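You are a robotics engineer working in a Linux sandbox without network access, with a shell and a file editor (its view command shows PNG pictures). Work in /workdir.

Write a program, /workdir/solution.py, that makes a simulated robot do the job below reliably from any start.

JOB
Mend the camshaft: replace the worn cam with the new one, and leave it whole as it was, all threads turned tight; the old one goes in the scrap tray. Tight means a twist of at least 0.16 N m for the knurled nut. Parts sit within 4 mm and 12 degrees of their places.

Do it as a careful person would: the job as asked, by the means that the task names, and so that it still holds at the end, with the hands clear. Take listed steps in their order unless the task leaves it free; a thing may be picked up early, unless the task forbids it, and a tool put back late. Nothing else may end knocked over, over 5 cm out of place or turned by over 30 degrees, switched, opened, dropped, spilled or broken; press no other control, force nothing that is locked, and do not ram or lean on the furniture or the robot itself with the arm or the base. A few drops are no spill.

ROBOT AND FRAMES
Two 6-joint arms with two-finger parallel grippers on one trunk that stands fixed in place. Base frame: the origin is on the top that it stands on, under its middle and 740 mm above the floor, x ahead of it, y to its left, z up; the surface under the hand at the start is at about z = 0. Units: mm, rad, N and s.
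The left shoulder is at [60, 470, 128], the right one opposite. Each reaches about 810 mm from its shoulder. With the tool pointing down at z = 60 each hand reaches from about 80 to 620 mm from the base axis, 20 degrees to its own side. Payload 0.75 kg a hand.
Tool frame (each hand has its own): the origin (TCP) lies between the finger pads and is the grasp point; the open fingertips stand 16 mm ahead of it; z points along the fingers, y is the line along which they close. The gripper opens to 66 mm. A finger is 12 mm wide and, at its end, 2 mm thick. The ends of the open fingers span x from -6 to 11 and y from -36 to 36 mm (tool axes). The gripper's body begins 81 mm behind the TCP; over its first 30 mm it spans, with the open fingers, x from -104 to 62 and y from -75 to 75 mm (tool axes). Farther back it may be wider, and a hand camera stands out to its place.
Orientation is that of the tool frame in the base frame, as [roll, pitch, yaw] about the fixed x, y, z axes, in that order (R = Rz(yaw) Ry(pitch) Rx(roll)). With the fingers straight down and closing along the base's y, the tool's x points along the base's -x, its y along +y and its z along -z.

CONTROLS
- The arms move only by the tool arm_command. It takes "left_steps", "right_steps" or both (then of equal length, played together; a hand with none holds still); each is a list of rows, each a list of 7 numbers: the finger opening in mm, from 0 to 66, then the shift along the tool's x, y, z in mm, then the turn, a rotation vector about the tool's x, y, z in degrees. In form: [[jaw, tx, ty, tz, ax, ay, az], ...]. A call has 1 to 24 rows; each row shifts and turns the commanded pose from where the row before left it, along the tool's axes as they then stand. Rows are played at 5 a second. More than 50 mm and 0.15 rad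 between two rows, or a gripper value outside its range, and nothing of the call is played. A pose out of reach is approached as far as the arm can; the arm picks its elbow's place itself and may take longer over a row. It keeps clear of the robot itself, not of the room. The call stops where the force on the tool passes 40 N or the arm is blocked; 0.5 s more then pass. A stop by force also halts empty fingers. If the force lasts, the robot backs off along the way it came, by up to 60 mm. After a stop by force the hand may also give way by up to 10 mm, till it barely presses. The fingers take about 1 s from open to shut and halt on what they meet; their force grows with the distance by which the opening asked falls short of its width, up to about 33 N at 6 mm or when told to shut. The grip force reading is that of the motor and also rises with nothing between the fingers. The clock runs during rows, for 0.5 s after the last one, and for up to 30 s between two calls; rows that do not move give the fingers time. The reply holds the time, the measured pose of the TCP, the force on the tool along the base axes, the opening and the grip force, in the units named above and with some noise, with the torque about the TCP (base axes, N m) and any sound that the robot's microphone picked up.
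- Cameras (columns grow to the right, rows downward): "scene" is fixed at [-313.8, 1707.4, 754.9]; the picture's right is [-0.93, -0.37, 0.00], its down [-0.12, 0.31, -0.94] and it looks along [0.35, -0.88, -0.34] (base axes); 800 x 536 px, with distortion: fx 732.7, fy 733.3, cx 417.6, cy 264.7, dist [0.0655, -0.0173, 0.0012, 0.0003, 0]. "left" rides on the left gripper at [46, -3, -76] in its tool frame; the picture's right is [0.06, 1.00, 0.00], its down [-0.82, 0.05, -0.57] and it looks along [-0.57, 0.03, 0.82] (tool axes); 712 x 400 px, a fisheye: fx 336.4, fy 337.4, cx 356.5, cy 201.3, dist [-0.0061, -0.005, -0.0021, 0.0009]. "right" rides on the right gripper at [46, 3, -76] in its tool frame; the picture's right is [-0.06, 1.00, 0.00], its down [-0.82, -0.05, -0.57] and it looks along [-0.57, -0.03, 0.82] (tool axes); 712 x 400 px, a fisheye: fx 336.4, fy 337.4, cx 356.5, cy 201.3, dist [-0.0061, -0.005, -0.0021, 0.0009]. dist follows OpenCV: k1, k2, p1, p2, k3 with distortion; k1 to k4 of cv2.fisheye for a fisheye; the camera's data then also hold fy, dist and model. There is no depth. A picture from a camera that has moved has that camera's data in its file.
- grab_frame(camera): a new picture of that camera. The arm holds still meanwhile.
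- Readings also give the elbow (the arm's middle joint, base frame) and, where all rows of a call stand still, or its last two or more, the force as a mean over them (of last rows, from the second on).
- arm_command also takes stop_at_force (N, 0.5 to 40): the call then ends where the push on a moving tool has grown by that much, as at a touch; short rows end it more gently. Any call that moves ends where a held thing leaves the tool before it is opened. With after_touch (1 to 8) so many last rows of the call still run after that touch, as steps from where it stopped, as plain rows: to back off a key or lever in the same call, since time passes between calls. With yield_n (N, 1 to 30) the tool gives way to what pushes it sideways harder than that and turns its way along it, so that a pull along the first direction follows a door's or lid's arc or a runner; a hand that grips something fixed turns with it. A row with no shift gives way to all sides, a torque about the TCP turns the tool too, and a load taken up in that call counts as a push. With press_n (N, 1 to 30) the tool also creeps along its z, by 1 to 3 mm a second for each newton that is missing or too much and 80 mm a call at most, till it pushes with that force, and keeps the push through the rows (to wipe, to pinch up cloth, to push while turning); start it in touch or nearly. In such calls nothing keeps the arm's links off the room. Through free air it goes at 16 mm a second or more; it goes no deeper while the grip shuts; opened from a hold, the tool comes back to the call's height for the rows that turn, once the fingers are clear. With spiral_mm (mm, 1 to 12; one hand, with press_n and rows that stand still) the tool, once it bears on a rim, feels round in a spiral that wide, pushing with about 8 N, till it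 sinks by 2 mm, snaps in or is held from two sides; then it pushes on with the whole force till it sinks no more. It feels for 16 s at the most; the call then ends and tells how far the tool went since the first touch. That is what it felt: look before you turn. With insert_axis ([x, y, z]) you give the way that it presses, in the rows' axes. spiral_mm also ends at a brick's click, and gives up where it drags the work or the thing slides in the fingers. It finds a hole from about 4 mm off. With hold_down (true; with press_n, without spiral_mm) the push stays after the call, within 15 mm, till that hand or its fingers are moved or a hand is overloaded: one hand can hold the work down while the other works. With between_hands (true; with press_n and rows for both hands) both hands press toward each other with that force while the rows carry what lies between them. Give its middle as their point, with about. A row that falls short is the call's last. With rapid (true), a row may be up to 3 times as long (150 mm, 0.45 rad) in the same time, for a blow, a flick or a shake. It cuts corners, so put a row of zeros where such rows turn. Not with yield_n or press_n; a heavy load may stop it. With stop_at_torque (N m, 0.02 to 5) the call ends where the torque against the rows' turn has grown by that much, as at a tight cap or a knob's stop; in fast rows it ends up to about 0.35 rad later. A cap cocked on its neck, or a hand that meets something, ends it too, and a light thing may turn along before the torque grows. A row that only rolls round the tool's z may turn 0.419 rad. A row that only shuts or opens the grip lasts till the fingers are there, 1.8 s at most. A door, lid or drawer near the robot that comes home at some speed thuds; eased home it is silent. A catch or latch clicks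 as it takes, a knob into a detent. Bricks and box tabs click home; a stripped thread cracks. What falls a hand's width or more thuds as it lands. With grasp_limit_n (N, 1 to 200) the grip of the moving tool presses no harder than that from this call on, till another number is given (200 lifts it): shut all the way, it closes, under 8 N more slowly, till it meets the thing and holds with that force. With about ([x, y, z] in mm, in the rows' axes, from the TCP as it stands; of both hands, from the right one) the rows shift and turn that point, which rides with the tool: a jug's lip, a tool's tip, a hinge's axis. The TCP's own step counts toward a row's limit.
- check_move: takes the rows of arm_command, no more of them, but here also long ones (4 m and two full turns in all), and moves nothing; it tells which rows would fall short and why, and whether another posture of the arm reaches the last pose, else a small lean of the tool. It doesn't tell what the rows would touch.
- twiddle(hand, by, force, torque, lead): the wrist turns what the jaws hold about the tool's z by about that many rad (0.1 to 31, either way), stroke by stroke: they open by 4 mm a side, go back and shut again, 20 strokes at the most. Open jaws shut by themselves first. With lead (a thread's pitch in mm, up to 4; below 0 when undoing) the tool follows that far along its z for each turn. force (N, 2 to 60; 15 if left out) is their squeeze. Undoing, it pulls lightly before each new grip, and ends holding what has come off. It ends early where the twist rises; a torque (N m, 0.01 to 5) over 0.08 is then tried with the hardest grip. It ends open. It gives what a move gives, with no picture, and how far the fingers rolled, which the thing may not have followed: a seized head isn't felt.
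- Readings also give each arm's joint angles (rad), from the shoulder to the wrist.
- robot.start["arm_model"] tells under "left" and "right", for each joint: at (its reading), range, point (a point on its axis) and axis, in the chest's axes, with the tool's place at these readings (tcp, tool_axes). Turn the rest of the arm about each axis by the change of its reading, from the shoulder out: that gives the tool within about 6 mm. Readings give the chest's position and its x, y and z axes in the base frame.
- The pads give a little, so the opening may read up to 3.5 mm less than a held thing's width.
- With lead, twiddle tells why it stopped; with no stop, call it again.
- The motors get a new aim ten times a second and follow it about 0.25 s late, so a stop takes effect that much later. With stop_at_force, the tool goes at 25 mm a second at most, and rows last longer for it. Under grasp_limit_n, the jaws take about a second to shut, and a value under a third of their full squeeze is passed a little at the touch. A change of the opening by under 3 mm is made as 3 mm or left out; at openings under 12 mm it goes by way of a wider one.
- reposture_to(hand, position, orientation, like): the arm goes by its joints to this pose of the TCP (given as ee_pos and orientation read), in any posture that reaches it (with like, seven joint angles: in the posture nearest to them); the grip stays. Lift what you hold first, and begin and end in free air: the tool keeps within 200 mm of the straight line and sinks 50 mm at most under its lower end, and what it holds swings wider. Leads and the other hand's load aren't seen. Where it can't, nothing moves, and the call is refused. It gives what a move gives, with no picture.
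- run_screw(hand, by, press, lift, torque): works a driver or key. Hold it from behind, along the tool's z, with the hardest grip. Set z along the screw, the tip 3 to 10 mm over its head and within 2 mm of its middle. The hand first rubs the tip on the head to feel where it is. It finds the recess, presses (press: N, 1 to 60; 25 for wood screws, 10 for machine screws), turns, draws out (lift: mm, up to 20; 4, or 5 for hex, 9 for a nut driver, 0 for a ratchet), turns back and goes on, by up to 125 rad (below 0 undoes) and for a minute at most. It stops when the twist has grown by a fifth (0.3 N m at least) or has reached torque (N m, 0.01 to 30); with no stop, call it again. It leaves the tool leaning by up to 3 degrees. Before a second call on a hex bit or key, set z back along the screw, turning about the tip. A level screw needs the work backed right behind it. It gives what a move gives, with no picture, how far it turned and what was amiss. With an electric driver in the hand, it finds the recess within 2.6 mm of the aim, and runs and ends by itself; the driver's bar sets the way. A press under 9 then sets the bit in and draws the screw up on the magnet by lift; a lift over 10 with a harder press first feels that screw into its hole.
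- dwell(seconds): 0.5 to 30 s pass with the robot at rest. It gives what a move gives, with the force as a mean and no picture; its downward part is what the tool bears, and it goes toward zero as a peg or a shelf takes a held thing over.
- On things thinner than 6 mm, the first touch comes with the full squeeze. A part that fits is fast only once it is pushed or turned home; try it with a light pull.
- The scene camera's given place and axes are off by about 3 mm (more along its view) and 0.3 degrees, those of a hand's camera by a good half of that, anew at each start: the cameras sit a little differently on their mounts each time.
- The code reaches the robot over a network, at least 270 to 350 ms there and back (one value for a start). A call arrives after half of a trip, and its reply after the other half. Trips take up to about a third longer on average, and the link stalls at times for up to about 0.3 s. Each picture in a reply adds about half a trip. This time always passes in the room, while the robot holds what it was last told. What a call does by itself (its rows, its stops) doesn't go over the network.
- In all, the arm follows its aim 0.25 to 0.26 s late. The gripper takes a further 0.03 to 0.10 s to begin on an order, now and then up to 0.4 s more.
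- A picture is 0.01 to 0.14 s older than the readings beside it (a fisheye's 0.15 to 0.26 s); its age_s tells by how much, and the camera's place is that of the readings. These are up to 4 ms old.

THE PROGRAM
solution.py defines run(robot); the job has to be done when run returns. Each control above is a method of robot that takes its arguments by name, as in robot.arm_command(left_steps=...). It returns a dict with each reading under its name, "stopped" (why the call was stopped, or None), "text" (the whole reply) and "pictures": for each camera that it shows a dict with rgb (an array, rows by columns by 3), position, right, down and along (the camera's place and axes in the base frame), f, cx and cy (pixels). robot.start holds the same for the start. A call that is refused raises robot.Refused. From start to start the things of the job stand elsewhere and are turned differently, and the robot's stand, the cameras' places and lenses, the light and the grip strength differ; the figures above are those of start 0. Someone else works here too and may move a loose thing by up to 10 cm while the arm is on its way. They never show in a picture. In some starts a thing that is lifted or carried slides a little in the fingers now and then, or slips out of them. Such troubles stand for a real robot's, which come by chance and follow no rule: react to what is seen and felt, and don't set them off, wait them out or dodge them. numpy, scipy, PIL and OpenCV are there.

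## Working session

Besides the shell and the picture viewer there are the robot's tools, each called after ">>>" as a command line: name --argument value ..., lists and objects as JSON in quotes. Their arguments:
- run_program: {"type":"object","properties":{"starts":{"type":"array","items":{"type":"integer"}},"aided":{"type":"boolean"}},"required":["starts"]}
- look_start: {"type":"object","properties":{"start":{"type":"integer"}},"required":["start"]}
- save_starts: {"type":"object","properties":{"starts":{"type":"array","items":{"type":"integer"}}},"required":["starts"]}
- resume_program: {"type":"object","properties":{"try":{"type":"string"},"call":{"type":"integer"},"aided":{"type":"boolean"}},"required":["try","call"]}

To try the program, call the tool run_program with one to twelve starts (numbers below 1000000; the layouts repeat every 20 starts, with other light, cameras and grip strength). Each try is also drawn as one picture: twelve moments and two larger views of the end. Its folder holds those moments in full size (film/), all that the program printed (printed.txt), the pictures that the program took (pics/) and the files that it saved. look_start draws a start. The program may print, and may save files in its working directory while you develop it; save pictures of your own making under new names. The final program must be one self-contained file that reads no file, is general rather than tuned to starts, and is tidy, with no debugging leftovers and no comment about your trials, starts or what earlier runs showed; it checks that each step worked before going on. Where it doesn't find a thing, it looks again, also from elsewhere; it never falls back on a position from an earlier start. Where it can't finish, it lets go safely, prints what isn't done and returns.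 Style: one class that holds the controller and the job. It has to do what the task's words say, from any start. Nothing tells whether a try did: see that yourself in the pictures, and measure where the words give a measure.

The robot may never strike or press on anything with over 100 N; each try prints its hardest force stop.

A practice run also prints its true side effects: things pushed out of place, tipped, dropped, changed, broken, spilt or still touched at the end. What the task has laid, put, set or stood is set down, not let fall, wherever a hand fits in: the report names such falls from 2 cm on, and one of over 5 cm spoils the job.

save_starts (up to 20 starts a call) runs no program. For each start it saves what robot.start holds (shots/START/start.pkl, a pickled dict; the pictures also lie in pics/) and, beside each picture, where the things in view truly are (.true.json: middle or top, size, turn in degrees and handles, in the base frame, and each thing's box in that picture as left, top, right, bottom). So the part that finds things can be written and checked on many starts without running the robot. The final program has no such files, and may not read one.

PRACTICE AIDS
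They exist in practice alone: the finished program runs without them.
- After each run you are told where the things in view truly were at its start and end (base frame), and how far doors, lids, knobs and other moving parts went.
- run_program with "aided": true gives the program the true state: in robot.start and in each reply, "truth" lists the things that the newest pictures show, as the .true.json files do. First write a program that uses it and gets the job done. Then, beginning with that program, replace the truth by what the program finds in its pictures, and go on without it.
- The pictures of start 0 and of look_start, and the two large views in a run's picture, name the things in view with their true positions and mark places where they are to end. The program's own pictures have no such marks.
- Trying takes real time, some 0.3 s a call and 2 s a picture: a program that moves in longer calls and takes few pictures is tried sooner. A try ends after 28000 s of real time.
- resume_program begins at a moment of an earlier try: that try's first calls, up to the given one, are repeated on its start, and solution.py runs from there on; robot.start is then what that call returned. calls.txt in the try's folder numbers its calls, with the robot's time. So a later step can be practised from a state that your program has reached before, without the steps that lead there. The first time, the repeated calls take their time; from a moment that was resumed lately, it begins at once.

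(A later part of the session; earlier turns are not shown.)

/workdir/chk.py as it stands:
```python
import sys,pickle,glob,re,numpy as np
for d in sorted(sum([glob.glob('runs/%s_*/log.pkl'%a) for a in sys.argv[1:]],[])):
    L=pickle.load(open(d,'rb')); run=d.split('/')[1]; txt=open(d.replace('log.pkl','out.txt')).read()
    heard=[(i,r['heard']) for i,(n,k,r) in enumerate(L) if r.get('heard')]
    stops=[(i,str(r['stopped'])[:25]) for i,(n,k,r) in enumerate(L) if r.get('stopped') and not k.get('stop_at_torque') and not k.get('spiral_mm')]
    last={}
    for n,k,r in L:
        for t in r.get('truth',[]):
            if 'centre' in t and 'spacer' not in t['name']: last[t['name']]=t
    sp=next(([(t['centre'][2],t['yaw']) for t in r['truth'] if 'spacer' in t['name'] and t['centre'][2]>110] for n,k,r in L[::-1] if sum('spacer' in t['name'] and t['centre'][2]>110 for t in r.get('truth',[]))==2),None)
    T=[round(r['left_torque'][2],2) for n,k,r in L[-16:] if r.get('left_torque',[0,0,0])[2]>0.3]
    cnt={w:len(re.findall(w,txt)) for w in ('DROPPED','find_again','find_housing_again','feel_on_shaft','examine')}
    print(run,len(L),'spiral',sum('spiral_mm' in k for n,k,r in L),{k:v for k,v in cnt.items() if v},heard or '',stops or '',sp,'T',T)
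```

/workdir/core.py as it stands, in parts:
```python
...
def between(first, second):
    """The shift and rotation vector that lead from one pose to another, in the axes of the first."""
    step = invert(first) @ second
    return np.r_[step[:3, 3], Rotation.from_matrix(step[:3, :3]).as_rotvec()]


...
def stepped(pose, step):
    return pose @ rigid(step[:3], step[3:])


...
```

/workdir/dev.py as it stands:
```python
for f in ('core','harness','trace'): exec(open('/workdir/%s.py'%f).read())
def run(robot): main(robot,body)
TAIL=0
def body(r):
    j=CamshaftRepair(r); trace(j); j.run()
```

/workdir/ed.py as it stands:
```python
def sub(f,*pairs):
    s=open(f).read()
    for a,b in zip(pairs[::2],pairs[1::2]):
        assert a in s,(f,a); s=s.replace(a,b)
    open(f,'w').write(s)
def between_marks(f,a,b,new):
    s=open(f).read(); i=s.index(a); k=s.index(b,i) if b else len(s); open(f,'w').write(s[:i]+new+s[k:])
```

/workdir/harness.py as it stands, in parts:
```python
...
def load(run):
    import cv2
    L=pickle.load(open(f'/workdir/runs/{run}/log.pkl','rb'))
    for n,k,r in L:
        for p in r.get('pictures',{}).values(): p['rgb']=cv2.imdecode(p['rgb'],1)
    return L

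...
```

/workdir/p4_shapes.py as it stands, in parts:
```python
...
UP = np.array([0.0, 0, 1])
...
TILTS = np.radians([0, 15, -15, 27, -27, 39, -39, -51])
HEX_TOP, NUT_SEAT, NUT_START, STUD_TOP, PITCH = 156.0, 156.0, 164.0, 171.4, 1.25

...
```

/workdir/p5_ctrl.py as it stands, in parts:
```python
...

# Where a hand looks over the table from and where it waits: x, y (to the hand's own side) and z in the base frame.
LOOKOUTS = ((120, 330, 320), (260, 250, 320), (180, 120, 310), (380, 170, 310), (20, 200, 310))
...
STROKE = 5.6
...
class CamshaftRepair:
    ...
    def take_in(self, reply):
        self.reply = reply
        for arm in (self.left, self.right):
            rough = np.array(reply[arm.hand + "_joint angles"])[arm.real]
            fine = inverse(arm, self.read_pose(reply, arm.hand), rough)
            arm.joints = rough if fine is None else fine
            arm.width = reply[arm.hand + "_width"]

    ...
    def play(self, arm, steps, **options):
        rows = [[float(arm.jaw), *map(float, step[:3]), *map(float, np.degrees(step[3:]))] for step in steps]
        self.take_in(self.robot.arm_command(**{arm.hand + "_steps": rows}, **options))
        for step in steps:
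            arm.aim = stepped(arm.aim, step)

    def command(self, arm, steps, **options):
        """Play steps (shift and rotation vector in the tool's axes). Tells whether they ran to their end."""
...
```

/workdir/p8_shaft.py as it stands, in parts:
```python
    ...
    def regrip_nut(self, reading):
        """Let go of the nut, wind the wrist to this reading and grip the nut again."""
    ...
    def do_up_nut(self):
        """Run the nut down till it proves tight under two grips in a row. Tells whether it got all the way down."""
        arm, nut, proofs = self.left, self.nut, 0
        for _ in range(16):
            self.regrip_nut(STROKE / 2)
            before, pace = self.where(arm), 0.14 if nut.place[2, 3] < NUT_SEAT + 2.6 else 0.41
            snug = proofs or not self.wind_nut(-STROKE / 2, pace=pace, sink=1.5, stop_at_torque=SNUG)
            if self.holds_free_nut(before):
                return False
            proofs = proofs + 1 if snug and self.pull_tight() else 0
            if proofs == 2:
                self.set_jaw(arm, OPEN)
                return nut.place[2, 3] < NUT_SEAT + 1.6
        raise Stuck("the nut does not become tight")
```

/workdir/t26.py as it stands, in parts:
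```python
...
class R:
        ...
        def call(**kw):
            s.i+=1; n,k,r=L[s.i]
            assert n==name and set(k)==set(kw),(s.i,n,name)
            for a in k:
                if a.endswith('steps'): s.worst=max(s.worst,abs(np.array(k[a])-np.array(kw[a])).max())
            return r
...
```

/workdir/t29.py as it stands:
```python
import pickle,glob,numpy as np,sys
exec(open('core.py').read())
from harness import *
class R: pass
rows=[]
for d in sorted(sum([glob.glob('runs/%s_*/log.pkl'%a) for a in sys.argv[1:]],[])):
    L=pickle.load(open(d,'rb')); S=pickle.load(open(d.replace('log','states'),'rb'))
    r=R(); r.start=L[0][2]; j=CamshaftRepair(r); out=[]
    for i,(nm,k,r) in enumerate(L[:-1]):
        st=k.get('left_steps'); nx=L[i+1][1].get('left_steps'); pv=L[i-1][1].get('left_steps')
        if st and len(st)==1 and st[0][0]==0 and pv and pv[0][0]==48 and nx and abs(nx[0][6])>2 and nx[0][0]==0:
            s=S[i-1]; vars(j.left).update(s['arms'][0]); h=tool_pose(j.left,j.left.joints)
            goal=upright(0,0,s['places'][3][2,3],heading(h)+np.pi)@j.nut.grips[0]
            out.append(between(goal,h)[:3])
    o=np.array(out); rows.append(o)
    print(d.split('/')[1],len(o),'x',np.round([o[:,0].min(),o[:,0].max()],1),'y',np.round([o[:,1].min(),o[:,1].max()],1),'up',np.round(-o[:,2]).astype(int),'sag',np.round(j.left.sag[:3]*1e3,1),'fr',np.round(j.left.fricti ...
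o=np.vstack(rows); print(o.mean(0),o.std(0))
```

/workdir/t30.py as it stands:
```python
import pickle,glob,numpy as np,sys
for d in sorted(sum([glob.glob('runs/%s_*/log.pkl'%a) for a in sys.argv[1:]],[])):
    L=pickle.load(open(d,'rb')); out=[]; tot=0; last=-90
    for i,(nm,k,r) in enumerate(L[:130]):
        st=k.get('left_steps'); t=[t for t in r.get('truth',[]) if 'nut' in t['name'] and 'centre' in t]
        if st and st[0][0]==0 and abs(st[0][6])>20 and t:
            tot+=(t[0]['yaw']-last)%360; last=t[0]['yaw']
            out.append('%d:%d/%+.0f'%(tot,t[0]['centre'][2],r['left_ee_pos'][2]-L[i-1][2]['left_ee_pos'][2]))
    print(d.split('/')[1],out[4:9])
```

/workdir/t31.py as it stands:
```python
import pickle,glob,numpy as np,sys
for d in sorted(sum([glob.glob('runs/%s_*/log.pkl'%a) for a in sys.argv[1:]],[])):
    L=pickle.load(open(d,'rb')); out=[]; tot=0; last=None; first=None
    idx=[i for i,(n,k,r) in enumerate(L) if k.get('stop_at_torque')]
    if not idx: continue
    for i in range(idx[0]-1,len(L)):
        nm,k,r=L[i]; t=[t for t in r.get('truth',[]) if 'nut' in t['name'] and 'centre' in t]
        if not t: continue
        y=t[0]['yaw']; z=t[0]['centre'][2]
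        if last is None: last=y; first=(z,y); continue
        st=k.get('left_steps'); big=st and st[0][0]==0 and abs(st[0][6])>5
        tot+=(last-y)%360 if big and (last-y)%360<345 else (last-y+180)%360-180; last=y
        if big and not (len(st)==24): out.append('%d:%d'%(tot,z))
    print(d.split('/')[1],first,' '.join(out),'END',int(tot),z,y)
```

```bash
cd /workdir && python3 - <<'E'
from ed import *
sub('p4_shapes.py','156.0, 156.0, 164.0, 171.4','156.0, 156.0, 163.5, 171.4')
sub('p5_ctrl.py','''        rows = [[float(arm.jaw), *map(float, step[:3]), *map(float, np.degrees(step[3:]))] for step in steps]
        self.take_in(self.robot.arm_command(**{arm.hand + "_steps": rows}, **options))
        for step in steps:
            arm.aim = stepped(arm.aim, step)
''','''        """Send steps as the rows of one call. Each row makes up for the rounding of those before it."""
        rows, wanted, aim = [], arm.aim, arm.aim
        for step in steps:
            wanted = stepped(wanted, step)
            rounded = np.round(between(aim, wanted) / GRAIN) * GRAIN
            aim = stepped(aim, rounded)
            rows.append(np.r_[arm.jaw, rounded[:3], np.degrees(rounded[3:])].round(2).tolist())
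        self.take_in(self.robot.arm_command(**{arm.hand + "_steps": rows}, **options))
        arm.aim = aim
''','''# Where a hand looks over the table from''','''# The robot rounds the shifts and turns of a row to this.
GRAIN = np.repeat([0.1, np.radians(0.01)], 3)
# Where a hand looks over the table from''')
sub('p8_shaft.py','''        for _ in range(16):
            self.regrip_nut(STROKE / 2)
''','''        for stroke in range(16):
            self.regrip_nut(STROKE / 2)
            if not stroke:
                # A light push makes the nut take to its thread.
                self.command(arm, [np.r_[7 * UP, 0, 0, 0]])
''')
E
python3 build.py && python3 lint.py; cp dev.py solution.py
```

```text
unused local tray_patches eye
unused local finger_outline eye
unused def __init__
default rigid turn; default rigid shift; default upright yaw; default upright z; default forward jacobian; default base_pose errors; default tool_pose errors; default camera_pose errors; default joints_for near; default reaching most_lean; default expect joints; default calibrate joints; default sample outside; default cover margin; default shifts turns; default guesses count; default fit_edges reaches; default fit_edges step; default fit_thing starts; default ring count; default rectangle spacing; default rectangle margin; default unhidden margin; default edge tangents; default edge shown; default make_part neck; default make_part turned_patches; default slide speed; default gaps but; default clearance but; default clearance width; default viewpoint aside; default survey yaw; default choose_spot grip; default choose_spot taker; default move_load speed; default set_down grip; default set_down taker; default roll sink; default roll pace; 
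```

>>> run_program --starts '[9520,9541,9562,9583,9604,9625,9646,9667,9688,9709,9730,9751]' --aided true

```text
start 9520: the program ran to its end; ended at 793 s after 409 calls; force stops 0; side effects: none; picture: runs/054_start9520/film.png
truly, at the start (base frame, mm): blue cam middle [241.0, 90.0, 65.0], turned -90.0 degrees; white cam middle [247.0, 93.0, 86.0], turned 150.0 degrees; new cam middle [215.0, -130.0, 6.0], turned 144.0 degrees; green cam middle [243.0, 93.0, 128.0], turned -150.0 degrees; yellow cam middle [243.0, 87.0, 149.0], turned -30.0 degrees; knurled nut middle [245.0, 90.0, 165.0], turned -90.0 degrees; worn cam middle [247.0, 87.0, 107.0], turned 30.0 degrees; scrap tray top [415.0, -130.0, 4.0], turned -110.0 degrees; cam switch housing middle [257.0, 90.0, 85.0], turned -90.0 degrees; scrap tray middle [415.0, -130.0, 18.0], turned -110.0 degrees; timing chart middle [410.0, 460.0, 133.0], turned -108.0 degrees
truly, at the end (base frame, mm): blue cam middle [241.0, 90.0, 65.0], turned -90.0 degrees; white cam middle [247.0, 94.0, 86.0], turned 150.0 degrees; new cam middle [247.0, 87.0, 107.0], turned 31.0 degrees; green cam middle [243.0, 93.0, 128.0], turned -150.0 degrees; yellow cam middle [243.0, 87.0, 149.0], turned -31.0 degrees; knurled nut middle [245.0, 90.0, 163.0], turned -158.0 degrees; worn cam middle [417.0, -129.0, 10.0], turned 101.0 degrees; scrap tray top [415.0, -130.0, 4.0], turned -110.0 degrees; timing chart middle [410.0, 460.0, 133.0], turned -108.0 degrees

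start 9541: the program ran to its end; ended at 863 s after 454 calls; force stops 0; side effects: none; picture: runs/054_start9541/film.png
truly, at the start (base frame, mm): blue cam middle [141.0, 40.0, 65.0], turned -90.0 degrees; cam spacer middle [145.0, 40.0, 76.0], turned -90.0 degrees; white cam middle [147.0, 44.0, 86.0], turned 150.0 degrees; cam spacer middle [145.0, 40.0, 97.0], turned -90.0 degrees; new cam middle [182.0, -136.0, 6.0], turned -77.0 degrees; cam spacer middle [145.0, 40.0, 117.0], turned -90.0 degrees; green cam middle [143.0, 44.0, 128.0], turned -150.0 degrees; cam spacer middle [145.0, 40.0, 138.0], turned -90.0 degrees; yellow cam middle [143.0, 37.0, 149.0], turned -30.0 degrees; knurled nut middle [145.0, 40.0, 165.0], turned -90.0 degrees; worn cam middle [147.0, 37.0, 107.0], turned 30.0 degrees; scrap tray top [199.0, -305.0, 4.0], turned -102.0 degrees; timing chart middle [407.0, 348.0, 133.0], turned -92.0 degrees; scrap tray middle [199.0, -305.0, 18.0], turned -102.0 degrees; cam switch housing middle [157.0, 40.0, 85.0], turned -90.0 degrees
truly, at the end (base frame, mm): blue cam middle [141.0, 40.0, 65.0], turned -90.0 degrees; cam spacer middle [145.0, 40.0, 76.0], turned -90.0 degrees; white cam middle [147.0, 44.0, 86.0], turned 150.0 degrees; cam spacer middle [145.0, 40.0, 97.0], turned -91.0 degrees; new cam middle [147.0, 37.0, 107.0], turned 34.0 degrees; cam spacer middle [144.0, 40.0, 118.0], turned -91.0 degrees; green cam middle [143.0, 43.0, 128.0], turned -150.0 degrees; cam spacer middle [145.0, 40.0, 139.0], turned -86.0 degrees; yellow cam middle [143.0, 37.0, 149.0], turned -31.0 degrees; knurled nut middle [145.0, 40.0, 163.0], turned 173.0 degrees; worn cam middle [208.0, -310.0, 10.0], turned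 81.0 degrees; scrap tray top [199.0, -305.0, 4.0], turned -102.0 degrees; timing chart middle [407.0, 348.0, 133.0], turned -92.0 degrees; scrap tray middle [199.0, -305.0, 18.0], turned -102.0 degrees

start 9562: the program ran to its end; ended at 844 s after 437 calls; force stops 0; side effects: none; picture: runs/054_start9562/film.png
truly, at the start (base frame, mm): blue cam middle [291.0, 90.0, 65.0], turned -90.0 degrees; cam spacer middle [295.0, 90.0, 76.0], turned -90.0 degrees; white cam middle [297.0, 94.0, 86.0], turned 150.0 degrees; cam spacer middle [295.0, 90.0, 97.0], turned -90.0 degrees; new cam middle [116.0, -59.0, 6.0], turned 70.0 degrees; cam spacer middle [295.0, 90.0, 117.0], turned -90.0 degrees; green cam middle [293.0, 94.0, 128.0], turned -150.0 degrees; yellow cam middle [293.0, 87.0, 149.0], turned -30.0 degrees; knurled nut middle [295.0, 90.0, 165.0], turned -90.0 degrees; worn cam middle [297.0, 87.0, 107.0], turned 30.0 degrees; scrap tray top [347.0, -124.0, 4.0], turned -108.0 degrees; cam switch housing middle [307.0, 90.0, 85.0], turned -90.0 degrees; scrap tray middle [347.0, -124.0, 18.0], turned -108.0 degrees
truly, at the end (base frame, mm): blue cam middle [291.0, 90.0, 65.0], turned -90.0 degrees; cam spacer middle [295.0, 90.0, 76.0], turned -90.0 degrees; white cam middle [297.0, 94.0, 86.0], turned 150.0 degrees; cam spacer middle [295.0, 90.0, 97.0], turned -90.0 degrees; new cam middle [297.0, 87.0, 107.0], turned 30.0 degrees; cam spacer middle [295.0, 91.0, 118.0], turned -97.0 degrees; green cam middle [293.0, 94.0, 128.0], turned -150.0 degrees; yellow cam middle [293.0, 87.0, 149.0], turned -31.0 degrees; knurled nut middle [295.0, 90.0, 163.0], turned -157.0 degrees; worn cam middle [348.0, -125.0,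 10.0], turned 71.0 degrees; scrap tray top [347.0, -124.0, 4.0], turned -108.0 degrees; timing chart middle [499.0, 444.0, 133.0], turned -83.0 degrees
#282 DROPPED in slide (-13 165 61.1 -0) 538.5

start 9583: the program ran to its end; ended at 759 s after 394 calls; force stops 0; side effects: none; picture: runs/054_start9583/film.png
truly, at the start (base frame, mm): blue cam middle [141.0, 90.0, 65.0], turned -90.0 degrees; cam spacer middle [145.0, 90.0, 76.0], turned -90.0 degrees; white cam middle [147.0, 93.0, 86.0], turned 150.0 degrees; cam spacer middle [145.0, 90.0, 97.0], turned -90.0 degrees; new cam middle [208.0, -44.0, 6.0], turned -105.0 degrees; cam spacer middle [145.0, 90.0, 117.0], turned -90.0 degrees; green cam middle [143.0, 93.0, 128.0], turned -150.0 degrees; cam spacer middle [145.0, 90.0, 138.0], turned -90.0 degrees; yellow cam middle [143.0, 87.0, 149.0], turned -30.0 degrees; knurled nut middle [145.0, 90.0, 165.0], turned -90.0 degrees; worn cam middle [147.0, 87.0, 107.0], turned 30.0 degrees; scrap tray top [155.0, -231.0, 4.0], turned -22.0 degrees; cam switch housing middle [157.0, 90.0, 85.0], turned -90.0 degrees; timing chart middle [365.0, 450.0, 133.0], turned -99.0 degrees; scrap tray middle [155.0, -231.0, 18.0], turned -22.0 degrees
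truly, at the end (base frame, mm): blue cam middle [141.0, 90.0, 65.0], turned -90.0 degrees; cam spacer middle [145.0, 90.0, 76.0], turned -90.0 degrees; white cam middle [147.0, 94.0, 86.0], turned 150.0 degrees; cam spacer middle [145.0, 90.0, 97.0], turned -90.0 degrees; new cam middle [147.0, 87.0, 107.0], turned 31.0 degrees; cam spacer middle [144.0, 90.0, 117.0], turned -90.0 degrees; green cam middle [143.0, 93.0, 128.0], turned -150.0 degrees; cam spacer middle [145.0, 90.0, 138.0], turned -85.0 degrees; yellow cam middle [143.0, 87.0, 149.0], turned -31.0 degrees; knurled nut middle [145.0, 90.0, 165.0], turned -114.0 degrees; worn cam middle [157.0, -229.0, 10.0], turned 150.0 degrees; scrap tray top [155.0, -231.0, 4.0], turned -22.0 degrees; timing chart middle [365.0, 450.0, 133.0], turned -99.0 degrees; scrap tray middle [155.0, -231.0, 18.0], turned -22.0 degrees

start 9604: the program ran to its end; ended at 785 s after 409 calls; force stops 0; side effects: none; picture: runs/054_start9604/film.png
truly, at the start (base frame, mm): blue cam middle [191.0, 90.0, 65.0], turned -90.0 degrees; white cam middle [197.0, 93.0, 86.0], turned 150.0 degrees; new cam middle [40.0, -146.0, 6.0], turned -8.0 degrees; green cam middle [193.0, 93.0, 128.0], turned -150.0 degrees; yellow cam middle [193.0, 87.0, 149.0], turned -30.0 degrees; knurled nut middle [195.0, 90.0, 165.0], turned -90.0 degrees; worn cam middle [197.0, 87.0, 107.0], turned 30.0 degrees; scrap tray top [370.0, -232.0, 4.0], turned -75.0 degrees; timing chart middle [437.0, 343.0, 133.0], turned -92.0 degrees; cam switch housing middle [207.0, 90.0, 85.0], turned -90.0 degrees; scrap tray middle [370.0, -232.0, 18.0], turned -75.0 degrees
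truly, at the end (base frame, mm): blue cam middle [191.0, 90.0, 65.0], turned -90.0 degrees; white cam middle [197.0, 93.0, 86.0], turned 150.0 degrees; new cam middle [197.0, 87.0, 107.0], turned 31.0 degrees; green cam middle [193.0, 93.0, 128.0], turned -149.0 degrees; yellow cam middle [193.0, 86.0, 149.0], turned -31.0 degrees; knurled nut middle [195.0, 90.0, 165.0], turned -122.0 degrees; worn cam middle [377.0, -232.0, 10.0], turned 102.0 degrees; scrap tray top [370.0, -232.0, 4.0], turned -75.0 degrees; timing chart middle [437.0, 343.0, 133.0], turned -92.0 degrees; scrap tray middle [370.0, -232.0, 18.0], turned -75.0 degrees

start 9625: the program ran to its end; ended at 888 s after 459 calls; force stops 0; side effects: none; picture: runs/054_start9625/film.png
truly, at the start (base frame, mm): blue cam middle [241.0, -10.0, 65.0], turned -90.0 degrees; cam spacer middle [245.0, -10.0, 76.0], turned -90.0 degrees; white cam middle [247.0, -6.0, 86.0], turned 150.0 degrees; cam spacer middle [245.0, -10.0, 97.0], turned -90.0 degrees; new cam middle [190.0, -198.0, 6.0], turned -7.0 degrees; cam spacer middle [245.0, -10.0, 117.0], turned -90.0 degrees; green cam middle [243.0, -6.0, 128.0], turned -150.0 degrees; cam spacer middle [245.0, -10.0, 138.0], turned -90.0 degrees; yellow cam middle [243.0, -13.0, 149.0], turned -30.0 degrees; knurled nut middle [245.0, -10.0, 165.0], turned -90.0 degrees; worn cam middle [247.0, -13.0, 107.0], turned 30.0 degrees; scrap tray top [366.0, -218.0, 4.0], turned -122.0 degrees; scrap tray middle [366.0, -218.0, 18.0], turned -122.0 degrees; cam switch housing middle [257.0, -10.0, 85.0], turned -90.0 degrees; timing chart middle [494.0, 265.0, 133.0], turned -93.0 degrees
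truly, at the end (base frame, mm): blue cam middle [241.0, -10.0, 65.0], turned -90.0 degrees; cam spacer middle [245.0, -10.0, 76.0], turned -90.0 degrees; white cam middle [247.0, -6.0, 86.0], turned 150.0 degrees; cam spacer middle [245.0, -10.0, 97.0], turned -90.0 degrees; new cam middle [247.0, -13.0, 107.0], turned 30.0 degrees; cam spacer middle [245.0, -10.0, 118.0], turned -99.0 degrees; green cam middle [243.0, -7.0, 128.0], turned -150.0 degrees; cam spacer middle [245.0, -9.0, 139.0], turned -97.0 degrees; yellow cam middle [243.0, -13.0, 149.0], turned -31.0 degrees; knurled nut middle [245.0, -10.0, 163.0], turned -168.0 degrees; worn cam middle [369.0, -217.0, 10.0], turned 61.0 degrees; timing chart middle [494.0, 265.0, 133.0], turned -93.0 degrees; scrap tray middle [366.0, -218.0, 18.0], turned -122.0 degrees

start 9646: the program ran to its end; ended at 781 s after 417 calls; force stops 0; side effects: none; picture: runs/054_start9646/film.png
truly, at the start (base frame, mm): blue cam middle [291.0, 90.0, 65.0], turned -90.0 degrees; cam spacer middle [295.0, 90.0, 76.0], turned -90.0 degrees; white cam middle [297.0, 93.0, 86.0], turned 150.0 degrees; cam spacer middle [295.0, 90.0, 97.0], turned -90.0 degrees; new cam middle [156.0, -110.0, 6.0], turned -67.0 degrees; cam spacer middle [295.0, 90.0, 117.0], turned -90.0 degrees; green cam middle [293.0, 93.0, 128.0], turned -150.0 degrees; cam spacer middle [295.0, 90.0, 138.0], turned -90.0 degrees; yellow cam middle [293.0, 87.0, 149.0], turned -30.0 degrees; knurled nut middle [295.0, 90.0, 165.0], turned -90.0 degrees; worn cam middle [297.0, 87.0, 107.0], turned 30.0 degrees; scrap tray top [456.0, -100.0, 4.0], turned -77.0 degrees; cam switch housing middle [307.0, 90.0, 85.0],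 turned -90.0 degrees; timing chart middle [457.0, 429.0, 133.0], turned -76.0 degrees; scrap tray middle [456.0, -100.0, 18.0], turned -77.0 degrees
truly, at the end (base frame, mm): blue cam middle [291.0, 90.0, 65.0], turned -90.0 degrees; cam spacer middle [295.0, 90.0, 76.0], turned -90.0 degrees; white cam middle [297.0, 93.0, 86.0], turned 150.0 degrees; cam spacer middle [295.0, 90.0, 97.0], turned -90.0 degrees; new cam middle [297.0, 87.0, 107.0], turned 31.0 degrees; cam spacer middle [295.0, 90.0, 118.0], turned -90.0 degrees; green cam middle [293.0, 93.0, 128.0], turned -150.0 degrees; cam spacer middle [295.0, 90.0, 139.0], turned -90.0 degrees; yellow cam middle [293.0, 87.0, 149.0], turned -31.0 degrees; knurled nut middle [295.0, 90.0, 163.0], turned -172.0 degrees; worn cam middle [461.0, -100.0, 10.0], turned 131.0 degrees; timing chart middle [457.0, 429.0, 133.0], turned -76.0 degrees

start 9667: the program ran to its end; ended at 787 s after 426 calls; force stops 0; side effects: none; picture: runs/054_start9667/film.png
truly, at the start (base frame, mm): blue cam middle [291.0, 90.0, 65.0], turned -90.0 degrees; cam spacer middle [295.0, 90.0, 76.0], turned -90.0 degrees; white cam middle [297.0, 93.0, 86.0], turned 150.0 degrees; cam spacer middle [295.0, 90.0, 97.0], turned -90.0 degrees; new cam middle [391.0, -35.0, 6.0], turned -90.0 degrees; cam spacer middle [295.0, 90.0, 117.0], turned -90.0 degrees; green cam middle [293.0, 93.0, 128.0], turned -150.0 degrees; cam spacer middle [295.0, 90.0, 138.0], turned -90.0 degrees; yellow cam middle [293.0, 87.0, 149.0], turned -30.0 degrees; knurled nut middle [295.0, 90.0, 165.0], turned -90.0 degrees; worn cam middle [297.0, 87.0, 107.0], turned 30.0 degrees; scrap tray top [351.0, -221.0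, 4.0], turned -106.0 degrees; cam switch housing middle [307.0, 90.0, 85.0], turned -90.0 degrees; scrap tray middle [351.0, -221.0, 18.0], turned -106.0 degrees; timing chart middle [540.0, 404.0, 133.0], turned -94.0 degrees
truly, at the end (base frame, mm): blue cam middle [291.0, 90.0, 65.0], turned -90.0 degrees; cam spacer middle [295.0, 90.0, 76.0], turned -90.0 degrees; white cam middle [297.0, 94.0, 86.0], turned 150.0 degrees; cam spacer middle [295.0, 90.0, 97.0], turned -90.0 degrees; new cam middle [297.0, 87.0, 107.0], turned 31.0 degrees; cam spacer middle [295.0, 90.0, 118.0], turned -90.0 degrees; green cam middle [293.0, 93.0, 128.0], turned -150.0 degrees; cam spacer middle [294.0, 91.0, 139.0], turned -91.0 degrees; yellow cam middle [293.0, 87.0, 149.0], turned -31.0 degrees; knurled nut middle [295.0, 90.0, 163.0], turned -167.0 degrees; worn cam middle [355.0, -222.0, 10.0], turned 110.0 degrees; scrap tray top [351.0, -221.0, 4.0], turned -106.0 degrees; timing chart middle [540.0, 404.0, 133.0], turned -94.0 degrees; scrap tray middle [351.0, -221.0, 18.0], turned -106.0 degrees

start 9688: the program ran to its end; ended at 815 s after 423 calls; force stops 0; side effects: none; picture: runs/054_start9688/film.png
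truly, at the start (base frame, mm): blue cam middle [141.0, 40.0, 65.0], turned -90.0 degrees; cam spacer middle [145.0, 40.0, 76.0], turned -90.0 degrees; white cam middle [147.0, 44.0, 86.0], turned 150.0 degrees; cam spacer middle [145.0, 40.0, 97.0], turned -90.0 degrees; new cam middle [142.0, -124.0, 6.0], turned 80.0 degrees; cam spacer middle [145.0, 40.0, 117.0], turned -90.0 degrees; green cam middle [143.0, 44.0, 128.0], turned -150.0 degrees; cam spacer middle [145.0, 40.0, 138.0], turned -90.0 degrees; yellow cam middle [143.0, 37.0, 149.0], turned -30.0 degrees; knurled nut middle [145.0, 40.0, 165.0], turned -90.0 degrees; worn cam middle [147.0, 37.0, 107.0], turned 30.0 degrees; scrap tray top [312.0, -246.0, 4.0], turned -88.0 degrees; cam switch housing middle [157.0, 40.0, 85.0], turned -90.0 degrees; scrap tray middle [312.0, -246.0, 18.0], turned -88.0 degrees; timing chart middle [293.0, 411.0, 133.0], turned -93.0 degrees
truly, at the end (base frame, mm): blue cam middle [141.0, 40.0, 65.0], turned -90.0 degrees; cam spacer middle [145.0, 40.0, 76.0], turned -90.0 degrees; white cam middle [147.0, 44.0, 86.0], turned 150.0 degrees; cam spacer middle [145.0, 40.0, 97.0], turned -90.0 degrees; new cam middle [147.0, 37.0, 107.0], turned 31.0 degrees; cam spacer middle [145.0, 40.0, 117.0], turned -90.0 degrees; green cam middle [143.0, 43.0, 128.0], turned -150.0 degrees; cam spacer middle [145.0, 41.0, 138.0], turned -90.0 degrees; yellow cam middle [143.0, 37.0, 149.0], turned -30.0 degrees; knurled nut middle [145.0, 40.0, 165.0], turned -104.0 degrees; worn cam middle [319.0, -246.0, 10.0], turned 92.0 degrees; timing chart middle [293.0, 411.0, 133.0], turned -93.0 degrees; scrap tray middle [312.0, -246.0, 18.0], turned -88.0 degrees

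start 9709: the program ran to its end; ended at 814 s after 411 calls; force stops 0; side effects: none; picture: runs/054_start9709/film.png
truly, at the start (base frame, mm): blue cam middle [291.0, 90.0, 65.0], turned -90.0 degrees; white cam middle [297.0, 94.0, 86.0], turned 150.0 degrees; new cam middle [95.0, -140.0, 6.0], turned 40.0 degrees; green cam middle [293.0, 94.0, 128.0], turned -150.0 degrees; yellow cam middle [293.0, 87.0, 149.0], turned -30.0 degrees; knurled nut middle [295.0, 90.0, 165.0], turned -90.0 degrees; worn cam middle [297.0, 87.0, 107.0], turned 30.0 degrees; scrap tray top [349.0, -173.0, 4.0], turned -79.0 degrees; cam switch housing middle [307.0, 90.0, 85.0], turned -90.0 degrees; scrap tray middle [349.0, -173.0, 18.0], turned -79.0 degrees; timing chart middle [497.0, 413.0, 133.0], turned -93.0 degrees
truly, at the end (base frame, mm): blue cam middle [291.0, 90.0, 65.0], turned -90.0 degrees; white cam middle [297.0, 94.0, 86.0], turned 150.0 degrees; new cam middle [297.0, 87.0, 107.0], turned 31.0 degrees; green cam middle [293.0, 94.0, 128.0], turned -150.0 degrees; yellow cam middle [293.0, 87.0, 149.0], turned -30.0 degrees; knurled nut middle [295.0, 90.0, 165.0], turned -102.0 degrees; worn cam middle [353.0, -170.0, 10.0], turned 131.0 degrees; scrap tray top [349.0, -173.0, 4.0], turned -79.0 degrees; timing chart middle [497.0, 413.0, 133.0], turned -93.0 degrees; scrap tray middle [349.0, -173.0, 18.0], turned -79.0 degrees

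start 9730: the program ran to its end; ended at 804 s after 408 calls; force stops 0; side effects: none; picture: runs/054_start9730/film.png
truly, at the start (base frame, mm): blue cam middle [241.0, 90.0, 65.0], turned -90.0 degrees; cam spacer middle [245.0, 90.0, 76.0], turned -90.0 degrees; white cam middle [247.0, 94.0, 86.0], turned 150.0 degrees; cam spacer middle [245.0, 90.0, 97.0], turned -90.0 degrees; new cam middle [386.0, -98.0, 6.0], turned 2.0 degrees; cam spacer middle [245.0, 90.0, 117.0], turned -90.0 degrees; green cam middle [243.0, 94.0, 128.0], turned -150.0 degrees; cam spacer middle [245.0, 90.0, 138.0], turned -90.0 degrees; yellow cam middle [243.0, 87.0, 149.0], turned -30.0 degrees; knurled nut middle [245.0, 90.0, 165.0], turned -90.0 degrees; worn cam middle [247.0, 87.0, 107.0], turned 30.0 degrees; scrap tray top [417.0, -235.0, 4.0], turned -60.0 degrees; cam switch housing middle [257.0, 90.0, 85.0], turned -90.0 degrees; scrap tray middle [417.0, -235.0, 18.0], turned -60.0 degrees; timing chart middle [415.0, 418.0, 133.0], turned -101.0 degrees
truly, at the end (base frame, mm): blue cam middle [241.0, 90.0, 65.0], turned -90.0 degrees; cam spacer middle [245.0, 90.0, 76.0], turned -90.0 degrees; white cam middle [247.0, 94.0, 86.0], turned 150.0 degrees; cam spacer middle [245.0, 90.0, 97.0], turned -90.0 degrees; new cam middle [247.0, 87.0, 107.0], turned 32.0 degrees; cam spacer middle [245.0, 90.0, 118.0], turned -90.0 degrees; green cam middle [243.0, 93.0, 128.0], turned -150.0 degrees; cam spacer middle [244.0, 90.0, 139.0], turned -90.0 degrees; yellow cam middle [243.0, 87.0, 149.0], turned -31.0 degrees; knurled nut middle [245.0, 90.0, 163.0], turned -174.0 degrees; worn cam middle [425.0, -234.0, 10.0], turned 121.0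 degrees; scrap tray top [417.0, -235.0, 4.0], turned -60.0 degrees; timing chart middle [415.0, 418.0, 133.0], turned -101.0 degrees; scrap tray middle [417.0, -235.0, 18.0], turned -60.0 degrees

start 9751: the program ran to its end; ended at 756 s after 400 calls; force stops 0; side effects: none; picture: runs/054_start9751/film.png
truly, at the start (base frame, mm): blue cam middle [241.0, 90.0, 65.0], turned -90.0 degrees; cam spacer middle [245.0, 90.0, 76.0], turned -90.0 degrees; white cam middle [247.0, 94.0, 86.0], turned 150.0 degrees; cam spacer middle [245.0, 90.0, 97.0], turned -90.0 degrees; new cam middle [155.0, -82.0, 6.0], turned -75.0 degrees; cam spacer middle [245.0, 90.0, 117.0], turned -90.0 degrees; green cam middle [243.0, 94.0, 128.0], turned -150.0 degrees; cam spacer middle [245.0, 90.0, 138.0], turned -90.0 degrees; yellow cam middle [243.0, 87.0, 149.0], turned -30.0 degrees; knurled nut middle [245.0, 90.0, 165.0], turned -90.0 degrees; worn cam middle [247.0, 87.0, 107.0], turned 30.0 degrees; scrap tray top [423.0, -234.0, 4.0], turned -125.0 degrees; cam switch housing middle [257.0, 90.0, 85.0], turned -90.0 degrees; scrap tray middle [423.0, -234.0, 18.0], turned -125.0 degrees
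truly, at the end (base frame, mm): blue cam middle [241.0, 90.0, 65.0], turned -90.0 degrees; cam spacer middle [245.0, 90.0, 76.0], turned -90.0 degrees; white cam middle [247.0, 94.0, 86.0], turned 150.0 degrees; new cam middle [247.0, 87.0, 107.0], turned 31.0 degrees; green cam middle [243.0, 94.0, 128.0], turned -150.0 degrees; yellow cam middle [243.0, 87.0, 149.0], turned -31.0 degrees; knurled nut middle [245.0, 90.0, 163.0], turned -169.0 degrees; worn cam middle [425.0, -235.0, 10.0], turned 52.0 degrees; scrap tray top [423.0, -234.0, 4.0], turned -125.0 degrees; timing chart middle [484.0, 448.0, 133.0], turned -87.0 degrees; scrap tray middle [423.0, -234.0, 18.0], turned -125.0 degrees
```

```bash
cd /workdir && python3 t31.py 054; python3 t30.py 054; python3 t29.py 054; python3 chk.py 054
```

```text
054_start9520 (172.0, -108.0) 314:171 634:170 953:169 1272:168 1593:167 1912:165 2231:164 2552:163 END 2570 163.0 -158.0
054_start9541 (172.0, -118.0) 315:171 636:170 953:169 1274:168 1595:167 1913:165 2234:164 2554:163 END 2589 163.0 173.0
054_start9562 (172.0, -106.0) 317:171 637:170 959:169 1276:168 1598:166 1917:165 2230:164 2551:163 END 2571 163.0 -157.0
054_start9583 (172.0, -117.0) 315:171 635:170 953:169 1274:168 1594:166 1907:165 2155:165 END 2157 165.0 -114.0
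054_start9604 (172.0, -106.0) 320:171 640:170 959:169 1279:168 1599:167 1915:165 2175:165 END 2176 165.0 -122.0
054_start9625 (172.0, -115.0) 320:171 638:170 960:169 1278:168 1598:166 1918:165 2236:164 2557:163 END 2573 163.0 -168.0
054_start9646 (172.0, -117.0) 323:171 642:170 959:169 1280:168 1598:166 1918:165 2238:164 2556:163 END 2575 163.0 -172.0
054_start9667 (172.0, -114.0) 322:171 641:170 959:169 1279:168 1598:166 1918:165 2237:164 2555:163 END 2573 163.0 -167.0
054_start9688 (172.0, -105.0) 324:171 642:170 960:169 1281:168 1599:166 1919:165 2157:165 END 2159 165.0 -104.0
054_start9709 (172.0, -105.0) 320:171 639:170 960:169 1270:168 1592:167 1911:165 2153:165 END 2157 165.0 -102.0
054_start9730 (172.0, -106.0) 318:171 640:170 960:169 1278:168 1599:167 1920:165 2238:164 2559:163 END 2588 163.0 -174.0
054_start9751 (172.0, -118.0) 322:171 642:170 958:169 1279:168 1597:166 1917:165 2236:164 2553:163 END 2571 163.0 -169.0
054_start9520 ['1598:170/+1', '1914:171/+1', '2235:172/+1']
054_start9541 ['1574:170/+1', '1896:171/+1', '2214:172/+1']
054_start9562 ['1606:170/+1', '1917:171/+1', '2238:172/+1']
054_start9583 ['1576:170/+1', '1896:171/+1', '2215:172/+1']
054_start9604 ['1591:170/+1', '1909:171/+1', '2230:172/+1']
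054_start9625 ['1587:170/+1', '1906:171/+1', '2226:172/+1']
054_start9646 ['1594:170/+1', '1913:171/+1', '2232:172/+1']
054_start9667 ['1599:170/+1', '1918:171/+1', '2238:172/+1']
054_start9688 ['1586:170/+1', '1904:171/+1', '2224:172/+1']
054_start9709 ['1603:170/+1', '1918:171/+1', '2239:172/+1']
054_start9730 ['1600:170/+1', '1917:171/+1', '2239:172/+1']
054_start9751 ['1593:170/+1', '1914:171/+1', '2233:172/+1']
054_start9520 16 x [-0.6  1.3] y [-0.8  0.5] up [-2  0  0 -1 -1 -1  0  0 -1 -1  0  0  0  0 -1  0] sag [ -0.2 -16.3  -7.9] fr [ 2.1 12.4  7.7]
054_start9541 16 x [-0.3  1.6] y [-1.3  1.2] up [-1 -1 -1  0  0 -2  0  1  0  1  1  1  0  0  0  0] sag [  0.2 -14.6  -6.3] fr [ 2.3 10.8  9. ]
054_start9562 16 x [-0.4  1.4] y [-0.8  1.3] up [-1 -2 -2 -2  0 -1 -2  4  0  1 -1 -1  0 -1 -1  0] sag [ -0.  -15.4 -10.8] fr [ 2.5 13.6 10.1]
054_start9583 14 x [-0.4  1.2] y [-1.8  0.2] up [-1 -1  0 -1 -1  0  0  1  1  1  1  0  0  0] sag [ -0.  -15.2  -5.8] fr [ 3.6 11.4  7.7]
054_start9604 14 x [-0.5  1.5] y [-0.7  1.3] up [-1  0 -1 -1 -1 -1 -1  2 -1 -1 -2  0 -1 -1] sag [  0.4 -14.3  -6.7] fr [ 3.2 11.9  8.8]
054_start9625 16 x [-1.5  2.1] y [-0.8  1.3] up [-5 -1  5 -1  1 -1  1  1  3  1  0  2  0  1  0  1] sag [  0.1 -17.8  -7.3] fr [ 2.8 12.2  7.5]
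054_start9646 16 x [-0.8  1.7] y [-0.9  0.4] up [-1 -2 -1 -1 -1 -1 -1  2  0  1 -2  1 -1 -1 -1 -1] sag [ -0.2 -14.8  -7.5] fr [ 3.1 12.4 10.4]
054_start9667 16 x [-0.7  0.9] y [-0.7  0.8] up [-1 -2  0 -1  0 -1 -2  2  0  1  1 -1  0  0 -1 -1] sag [  0.2 -14.7  -9.1] fr [ 2.8 12.9  7.7]
054_start9688 14 x [-0.9  1. ] y [-0.8  1.2] up [-1  0  0 -1 -1 -1 -2  2  0  0 -1 -1 -1 -2] sag [  1.5 -14.1  -7.4] fr [ 3. 12.  7.]
054_start9709 14 x [-0.7  0.9] y [-0.6  1.2] up [-1  0 -2  0 -1 -1  1  1  0  0  0 -1 -1  0] sag [  0.3 -15.8  -7.3] fr [ 3.5 12.   7.4]
054_start9730 16 x [-0.5  1.2] y [-1.1  0.3] up [-1  0 -1  0 -1 -1 -1  0  0  0  0 -1  0 -1 -1 -1] sag [  0.1 -13.2  -8.5] fr [ 3.4 12.3  7.2]
054_start9751 16 x [-0.7  0.9] y [-1.4  1. ] up [ 0 -1  0  1  0 -1  0  0  1  1  0  0  0  3  0  1] sag [  0.1 -15.1  -7.3] fr [ 1.8 13.4  8.6]
[ 0.31898491 -0.07789151  0.28038644] [0.62439079 0.60464932 1.10702185]
054_start9520 410 spiral 0 {}   [(117.0, -90.0), (138.0, -89.0)] T [0.33, 0.32]
054_start9541 455 spiral 0 {'feel_on_shaft': 1}   [(118.0, -91.0), (139.0, -86.0)] T [0.4]
054_start9562 438 spiral 2 {'DROPPED': 1, 'examine': 2}  [(282, 'stopped in row 1 (left ha')] [(118.0, -97.0), (139.0, -98.0)] T [0.33, 0.38]
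054_start9583 395 spiral 0 {}   [(117.0, -90.0), (138.0, -85.0)] T [0.32, 0.32]
054_start9604 410 spiral 1 {}   [(117.0, -89.0), (138.0, -90.0)] T [0.32, 0.33]
054_start9625 460 spiral 0 {'find_again': 1, 'examine': 2}   [(118.0, -99.0), (139.0, -97.0)] T [0.35, 0.37]
054_start9646 418 spiral 0 {}   [(118.0, -90.0), (139.0, -90.0)] T [0.35, 0.38]
054_start9667 427 spiral 0 {'examine': 1}   [(118.0, -90.0), (139.0, -91.0)] T [0.32, 0.31, 0.31, 0.33]
054_start9688 424 spiral 1 {}   [(117.0, -90.0), (138.0, -90.0)] T [0.33, 0.35]
054_start9709 412 spiral 1 {}   [(117.0, -90.0), (138.0, -90.0)] T [0.32, 0.33]
054_start9730 409 spiral 0 {}   [(118.0, -90.0), (139.0, -90.0)] T [0.34, 0.33]
054_start9751 401 spiral 0 {}   [(118.0, -91.0), (139.0, -90.0)] T [0.34, 0.32]
```

```bash
cd /workdir && grep -n -A42 "fasten nut" runs/054_start9520/out.txt | tail -30 | cut -c1-170; grep -n -A100 "fasten nut" runs/054_start9520/out.txt | grep -E "regrip|roll|do_up" | cut -c1-120; for r in 9520 9583 9604 9688 9709 9562 9625; do echo $r; python3 - <<E
import pickle
L=pickle.load(open('runs/054_start$r/log.pkl','rb'))
idx=[i for i,(n,k,r) in enumerate(L) if k.get('stop_at_torque')]
for i in range(idx[0]-22,idx[0]):
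    n,k,r=L[i]; t=[(t['centre'],t['yaw'],t['tilt']) for t in r.get('truth',[]) if 'nut' in t['name']]; st=k.get('left_steps',[])
    if st and st[0][0]==0 and t: print('  ',i,len(st),'spiral' if 'spiral_mm' in k else '',t,r['left_contact_force'],r['left_ee_pos'][2])
E
done
```

```text
382-#324         travel left (2 0 205.5 0) -> None [ 0.8 -0.3  1.2][-0.1  0.  -0.2]
383-#327           sight_load view -> None [ 3.4  0.1 19.3][ 0.   1.3 -0. ] fit 57 0.62 [-0.9  0.1  1.2][-0.   1.3  0. ]
384-#327         sight_housing view -> True  fit 82 0.89 [-0.3 -0.1  0.1][-0.  -0.  -0.1]
385-#327       move_load left (0 0 163.5 0) 175.4 -> -1.7 [-0.1  0.4 -1.7][0.1 0.1 0.1] F[ 6 -9  1]
386-#328         move_load left (0 0 163.5 0) 161.4 25 -> 1.2 [ 0.7 -0.1  1.2][-0.2 -0.2  0. ] F[ 3 -4  7]
387-#328       thread_on (0 0 163.5 0) 171.4 -> True q6 1.14 T 0.01 (4 -0 182.0 0)
388-#329       release left -> None 
389-#331 626s       leave_shaft 
390-#331         slide left (4 -0 206.0 0) 100 -> True [-0.4 -0.4  0.9][-0.1 -0.  -0. ] F[ 0 -1 -4]
391-#332 627s     locate nut
392-#332 627s       sight_on_shaft nut
393-#332 627s         face_shaft (-25 0 210.0 0)
394-#332           travel left (-25 0 210.0 0) -> None [-0.1 -0.1 -0.7][ 0.   0.  -0.3]
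395-#334           sight_housing view -> True  fit 119 0.83 [ 0.   0.4 -0.1][-0.  0.  0.]
396-#334         sight views nut (0 0 163.5 0) 0 -> True  fit 72 0.78 [ 1.2 -0.3 -1.7][-0.   0.2  0.1](1 -0 161.8 0)
397-#334 629s   reach_down_shaft nut
398-#334 629s     face_shaft (-22 0 220.5 0)
399-#334       travel left (-22 0 220.5 0) -> None [-0.2  0.1 -2.5][ 0.2 -0.1  0.2]
400-#336       sight_housing view -> True  fit 119 0.82 [-0.1 -0.3  0.1][-0. -0. -0.]
401-#336     slide left (2 0 210.5 0) -> True [ 0.2 -0.  -0.1][-0.  -0.   0.2] F[-2  5 -2]
402-#337     slide left (2 0 198.0 0) 100 -> True [-0.5  0.6 -0. ][-0.  -0.1 -0.1] F[ 3 -4  4]
403-#338     slide left (2 0 184.0 0) 40 -> True [-0.4  0.5 -1.1][ 0.1 -0.2 -0.1] F[1 0 3]
404-#339 637s   do_up_nut 
405-#339     regrip_nut 2.8 -> None 
406-#345     roll -2.8 -> True q6 -2.78 T 0.08 (-2 2 182.1 135)
407-#346 650s     holds_free_nut (0 3 184.0 95)
408-#346     regrip_nut 2.8 -> None 
409-#351     roll -2.8 -> True q6 -2.78 T 0.02 (-1 1 181.9 135)
410-#352 662s     holds_free_nut (0 2 182.6 94)
411-#352     regrip_nut 2.8 -> None 
404-#339 637s   do_up_nut 
405-#339     regrip_nut 2.8 -> None 
406-#345     roll -2.8 -> True q6 -2.78 T 0.08 (-2 2 182.1 135)
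408-#346     regrip_nut 2.8 -> None 
409-#351     roll -2.8 -> True q6 -2.78 T 0.02 (-1 1 181.9 135)
411-#352     regrip_nut 2.8 -> None 
412-#357     roll -2.8 -> True q6 -2.78 T 0.06 (-1 1 180.3 135)
414-#358     regrip_nut 2.8 -> None 
415-#363     roll -2.8 -> True q6 -2.78 T 0.08 (-1 1 178.6 135)
417-#364     regrip_nut 2.8 -> None 
418-#369     roll -2.8 -> True q6 -2.79 T 0.01 (-2 2 179.2 135)
420-#370     regrip_nut 2.8 -> None 
421-#373     roll -2.8 -> True q6 -2.79 T 0.06 (-1 1 177.7 135)
423-#375     regrip_nut 2.8 -> None 
424-#380     roll -2.8 -> True q6 -2.78 T 0.08 (-2 2 176.0 135)
426-#382     regrip_nut 2.8 -> None 
427-#387     roll -2.8 -> True q6 -2.79 T 0.11 (-2 2 175.6 135)
429-#389     regrip_nut 2.8 -> None 
430-#392     roll -2.8 -> False q6 2.57 T -0.04 (1 2 175.5 83)
432-#394       roll 2.5 -> True q6 2.55 T 0.19 (1 2 175.5 81)
433-#395       roll 2.5 -> True q6 2.50 T 0.23 (1 3 175.5 78)
434-#396       roll 2.4 -> True q6 2.44 T 0.21 (1 3 175.5 75)
435-#397       roll 2.4 -> True q6 2.38 T 0.08 (1 3 175.8 71)
436-#398       roll 2.3 -> True q6 2.35 T 0.33 (1 3 175.8 70)
438-#399     regrip_nut 2.8 -> None 
440-#404       roll 2.8 -> True q6 2.78 T 0.32 (0 2 176.2 94)
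9520
   323 6  [([171.0, 255.0, 48.0], -169.0, 0)] [0.0, -0.1, -5.9] 58.3
   324 6  [([171.0, 255.0, 159.0], -169.0, 0)] [0.7, -0.1, -5.2] 169.0
   325 10  [([243.0, 90.0, 195.0], -109.0, 0)] [-4.2, 7.2, -5.3] 204.8
   327 3  [([244.0, 90.0, 183.0], -109.0, 1)] [5.5, -9.2, 1.2] 193.5
   328 5  [([245.0, 90.0, 172.0], -108.0, 0)] [2.6, -3.6, 6.7] 182.3
   329 1  [([245.0, 90.0, 172.0], -108.0, 0)] [0.0, -0.9, -0.8] 182.3
   343 1  [([245.0, 90.0, 172.0], -108.0, 0)] [2.1, -4.0, -0.3] 184.5
   344 1  [([245.0, 90.0, 172.0], -108.0, 0)] [1.5, -4.2, 9.3] 184.4
9583
   321 5  [([117.0, 257.0, 45.0], 153.0, 0)] [0.2, -0.2, -6.6] 56.1
   322 6  [([116.0, 259.0, 158.0], 153.0, 0)] [0.4, -0.3, -5.6] 169.3
   323 14  [([145.0, 91.0, 193.0], -117.0, 0)] [-1.0, 7.0, -4.7] 204.5
   325 3  [([144.0, 90.0, 182.0], -118.0, 1)] [2.0, -8.9, 1.0] 193.9
   326 4  [([145.0, 90.0, 172.0], -117.0, 0)] [0.7, -4.1, 9.1] 184.2
   327 1  [([145.0, 90.0, 172.0], -117.0, 0)] [0.6, 0.2, -0.7] 184.2
   341 1  [([145.0, 90.0, 172.0], -117.0, 0)] [1.0, -2.1, 0.6] 183.1
   342 1  [([145.0, 90.0, 172.0], -117.0, 0)] [-0.2, -1.9, 11.3] 183.0
9604
   336 10  [([193.0, 92.0, 193.0], -107.0, 0)] [-2.8, 6.8, -4.5] 203.9
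   338 3  [([192.0, 90.0, 184.0], -107.0, 1)] [1.8, -4.2, 1.4] 194.4
   339 5  [([192.0, 90.0, 179.0], -107.0, 4)] [-1.3, -0.2, 13.6] 189.5
   340 3 spiral [([195.0, 90.0, 172.0], -106.0, 0)] [0.4, -0.1, -0.1] 182.3
   342 1  [([195.0, 90.0, 172.0], -106.0, 0)] [-0.6, 2.6, -5.2] 182.4
   356 1  [([195.0, 90.0, 172.0], -106.0, 0)] [0.7, -1.5, 0.8] 183.8
   357 1  [([195.0, 90.0, 172.0], -106.0, 0)] [0.5, -4.1, 11.3] 183.8
9688
   350 14  [([142.0, 41.0, 196.0], -106.0, 0)] [-2.0, 8.4, -4.6] 207.0
   352 3  [([143.0, 41.0, 183.0], -106.0, 2)] [2.5, -9.1, 0.7] 194.4
   353 5  [([142.0, 41.0, 179.0], -106.0, 2)] [1.4, -3.1, 13.0] 190.5
   354 3 spiral [([145.0, 40.0, 172.0], -105.0, 0)] [-2.0, 2.4, -0.9] 183.1
   356 1  [([145.0, 40.0, 172.0], -105.0, 0)] [0.4, 2.7, -3.8] 183.1
   370 1  [([145.0, 40.0, 172.0], -105.0, 0)] [2.0, -5.9, 6.3] 185.4
   371 1  [([145.0, 40.0, 172.0], -105.0, 0)] [1.2, -2.0, 11.7] 185.3
9709
   336 10  [([291.0, 89.0, 197.0], -112.0, 0)] [-5.0, 7.3, -4.0] 207.7
   338 3  [([292.0, 89.0, 183.0], -112.0, 1)] [6.7, -8.6, 1.6] 193.7
   339 4  [([292.0, 90.0, 179.0], -112.0, 2)] [3.3, -4.7, 9.9] 190.1
   340 3 spiral [([295.0, 90.0, 172.0], -106.0, 0)] [-2.0, 2.1, -1.1] 182.3
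   342 1  [([295.0, 90.0, 172.0], -106.0, 0)] [0.9, -1.8, 0.0] 182.4
   356 1  [([295.0, 90.0, 172.0], -105.0, 0)] [2.0, -0.5, 0.1] 188.0
   357 1  [([295.0, 90.0, 172.0], -105.0, 0)] [2.1, -2.4, 10.1] 187.9
9562
   345 10  [([293.0, 90.0, 193.0], -113.0, 0)] [-4.8, 8.3, -4.5] 207.5
   347 3  [([291.0, 90.0, 184.0], -113.0, 1)] [6.4, -9.6, 1.6] 199.1
   348 5  [([291.0, 90.0, 179.0], -113.0, 1)] [0.3, -2.3, 10.7] 193.9
   349 3 spiral [([295.0, 90.0, 172.0], -106.0, 0)] [0.5, 0.6, -0.2] 185.2
   351 1  [([295.0, 90.0, 172.0], -106.0, 0)] [1.2, -1.9, -0.9] 185.3
   365 1  [([295.0, 90.0, 172.0], -106.0, 0)] [1.4, -2.0, -0.5] 188.7
   366 1  [([295.0, 90.0, 172.0], -106.0, 0)] [0.9, -0.9, 11.1] 188.6
9625
   374 3  [([244.0, -10.0, 186.0], -115.0, 2)] [4.8, -12.8, 3.2] 194.5
   375 5  [([245.0, -10.0, 172.0], -115.0, 0)] [5.8, -17.1, 4.4] 180.3
   376 1  [([245.0, -10.0, 172.0], -115.0, 0)] [1.2, -1.7, -2.1] 180.3
   377 1  [([245.0, -10.0, 172.0], -115.0, 0)] [0.5, -1.6, -2.0] 180.3
   394 1  [([245.0, -10.0, 172.0], -115.0, 0)] [0.3, 0.3, 0.4] 184.4
   395 1  [([245.0, -10.0, 172.0], -115.0, 0)] [3.0, -7.1, 10.4] 184.4
```

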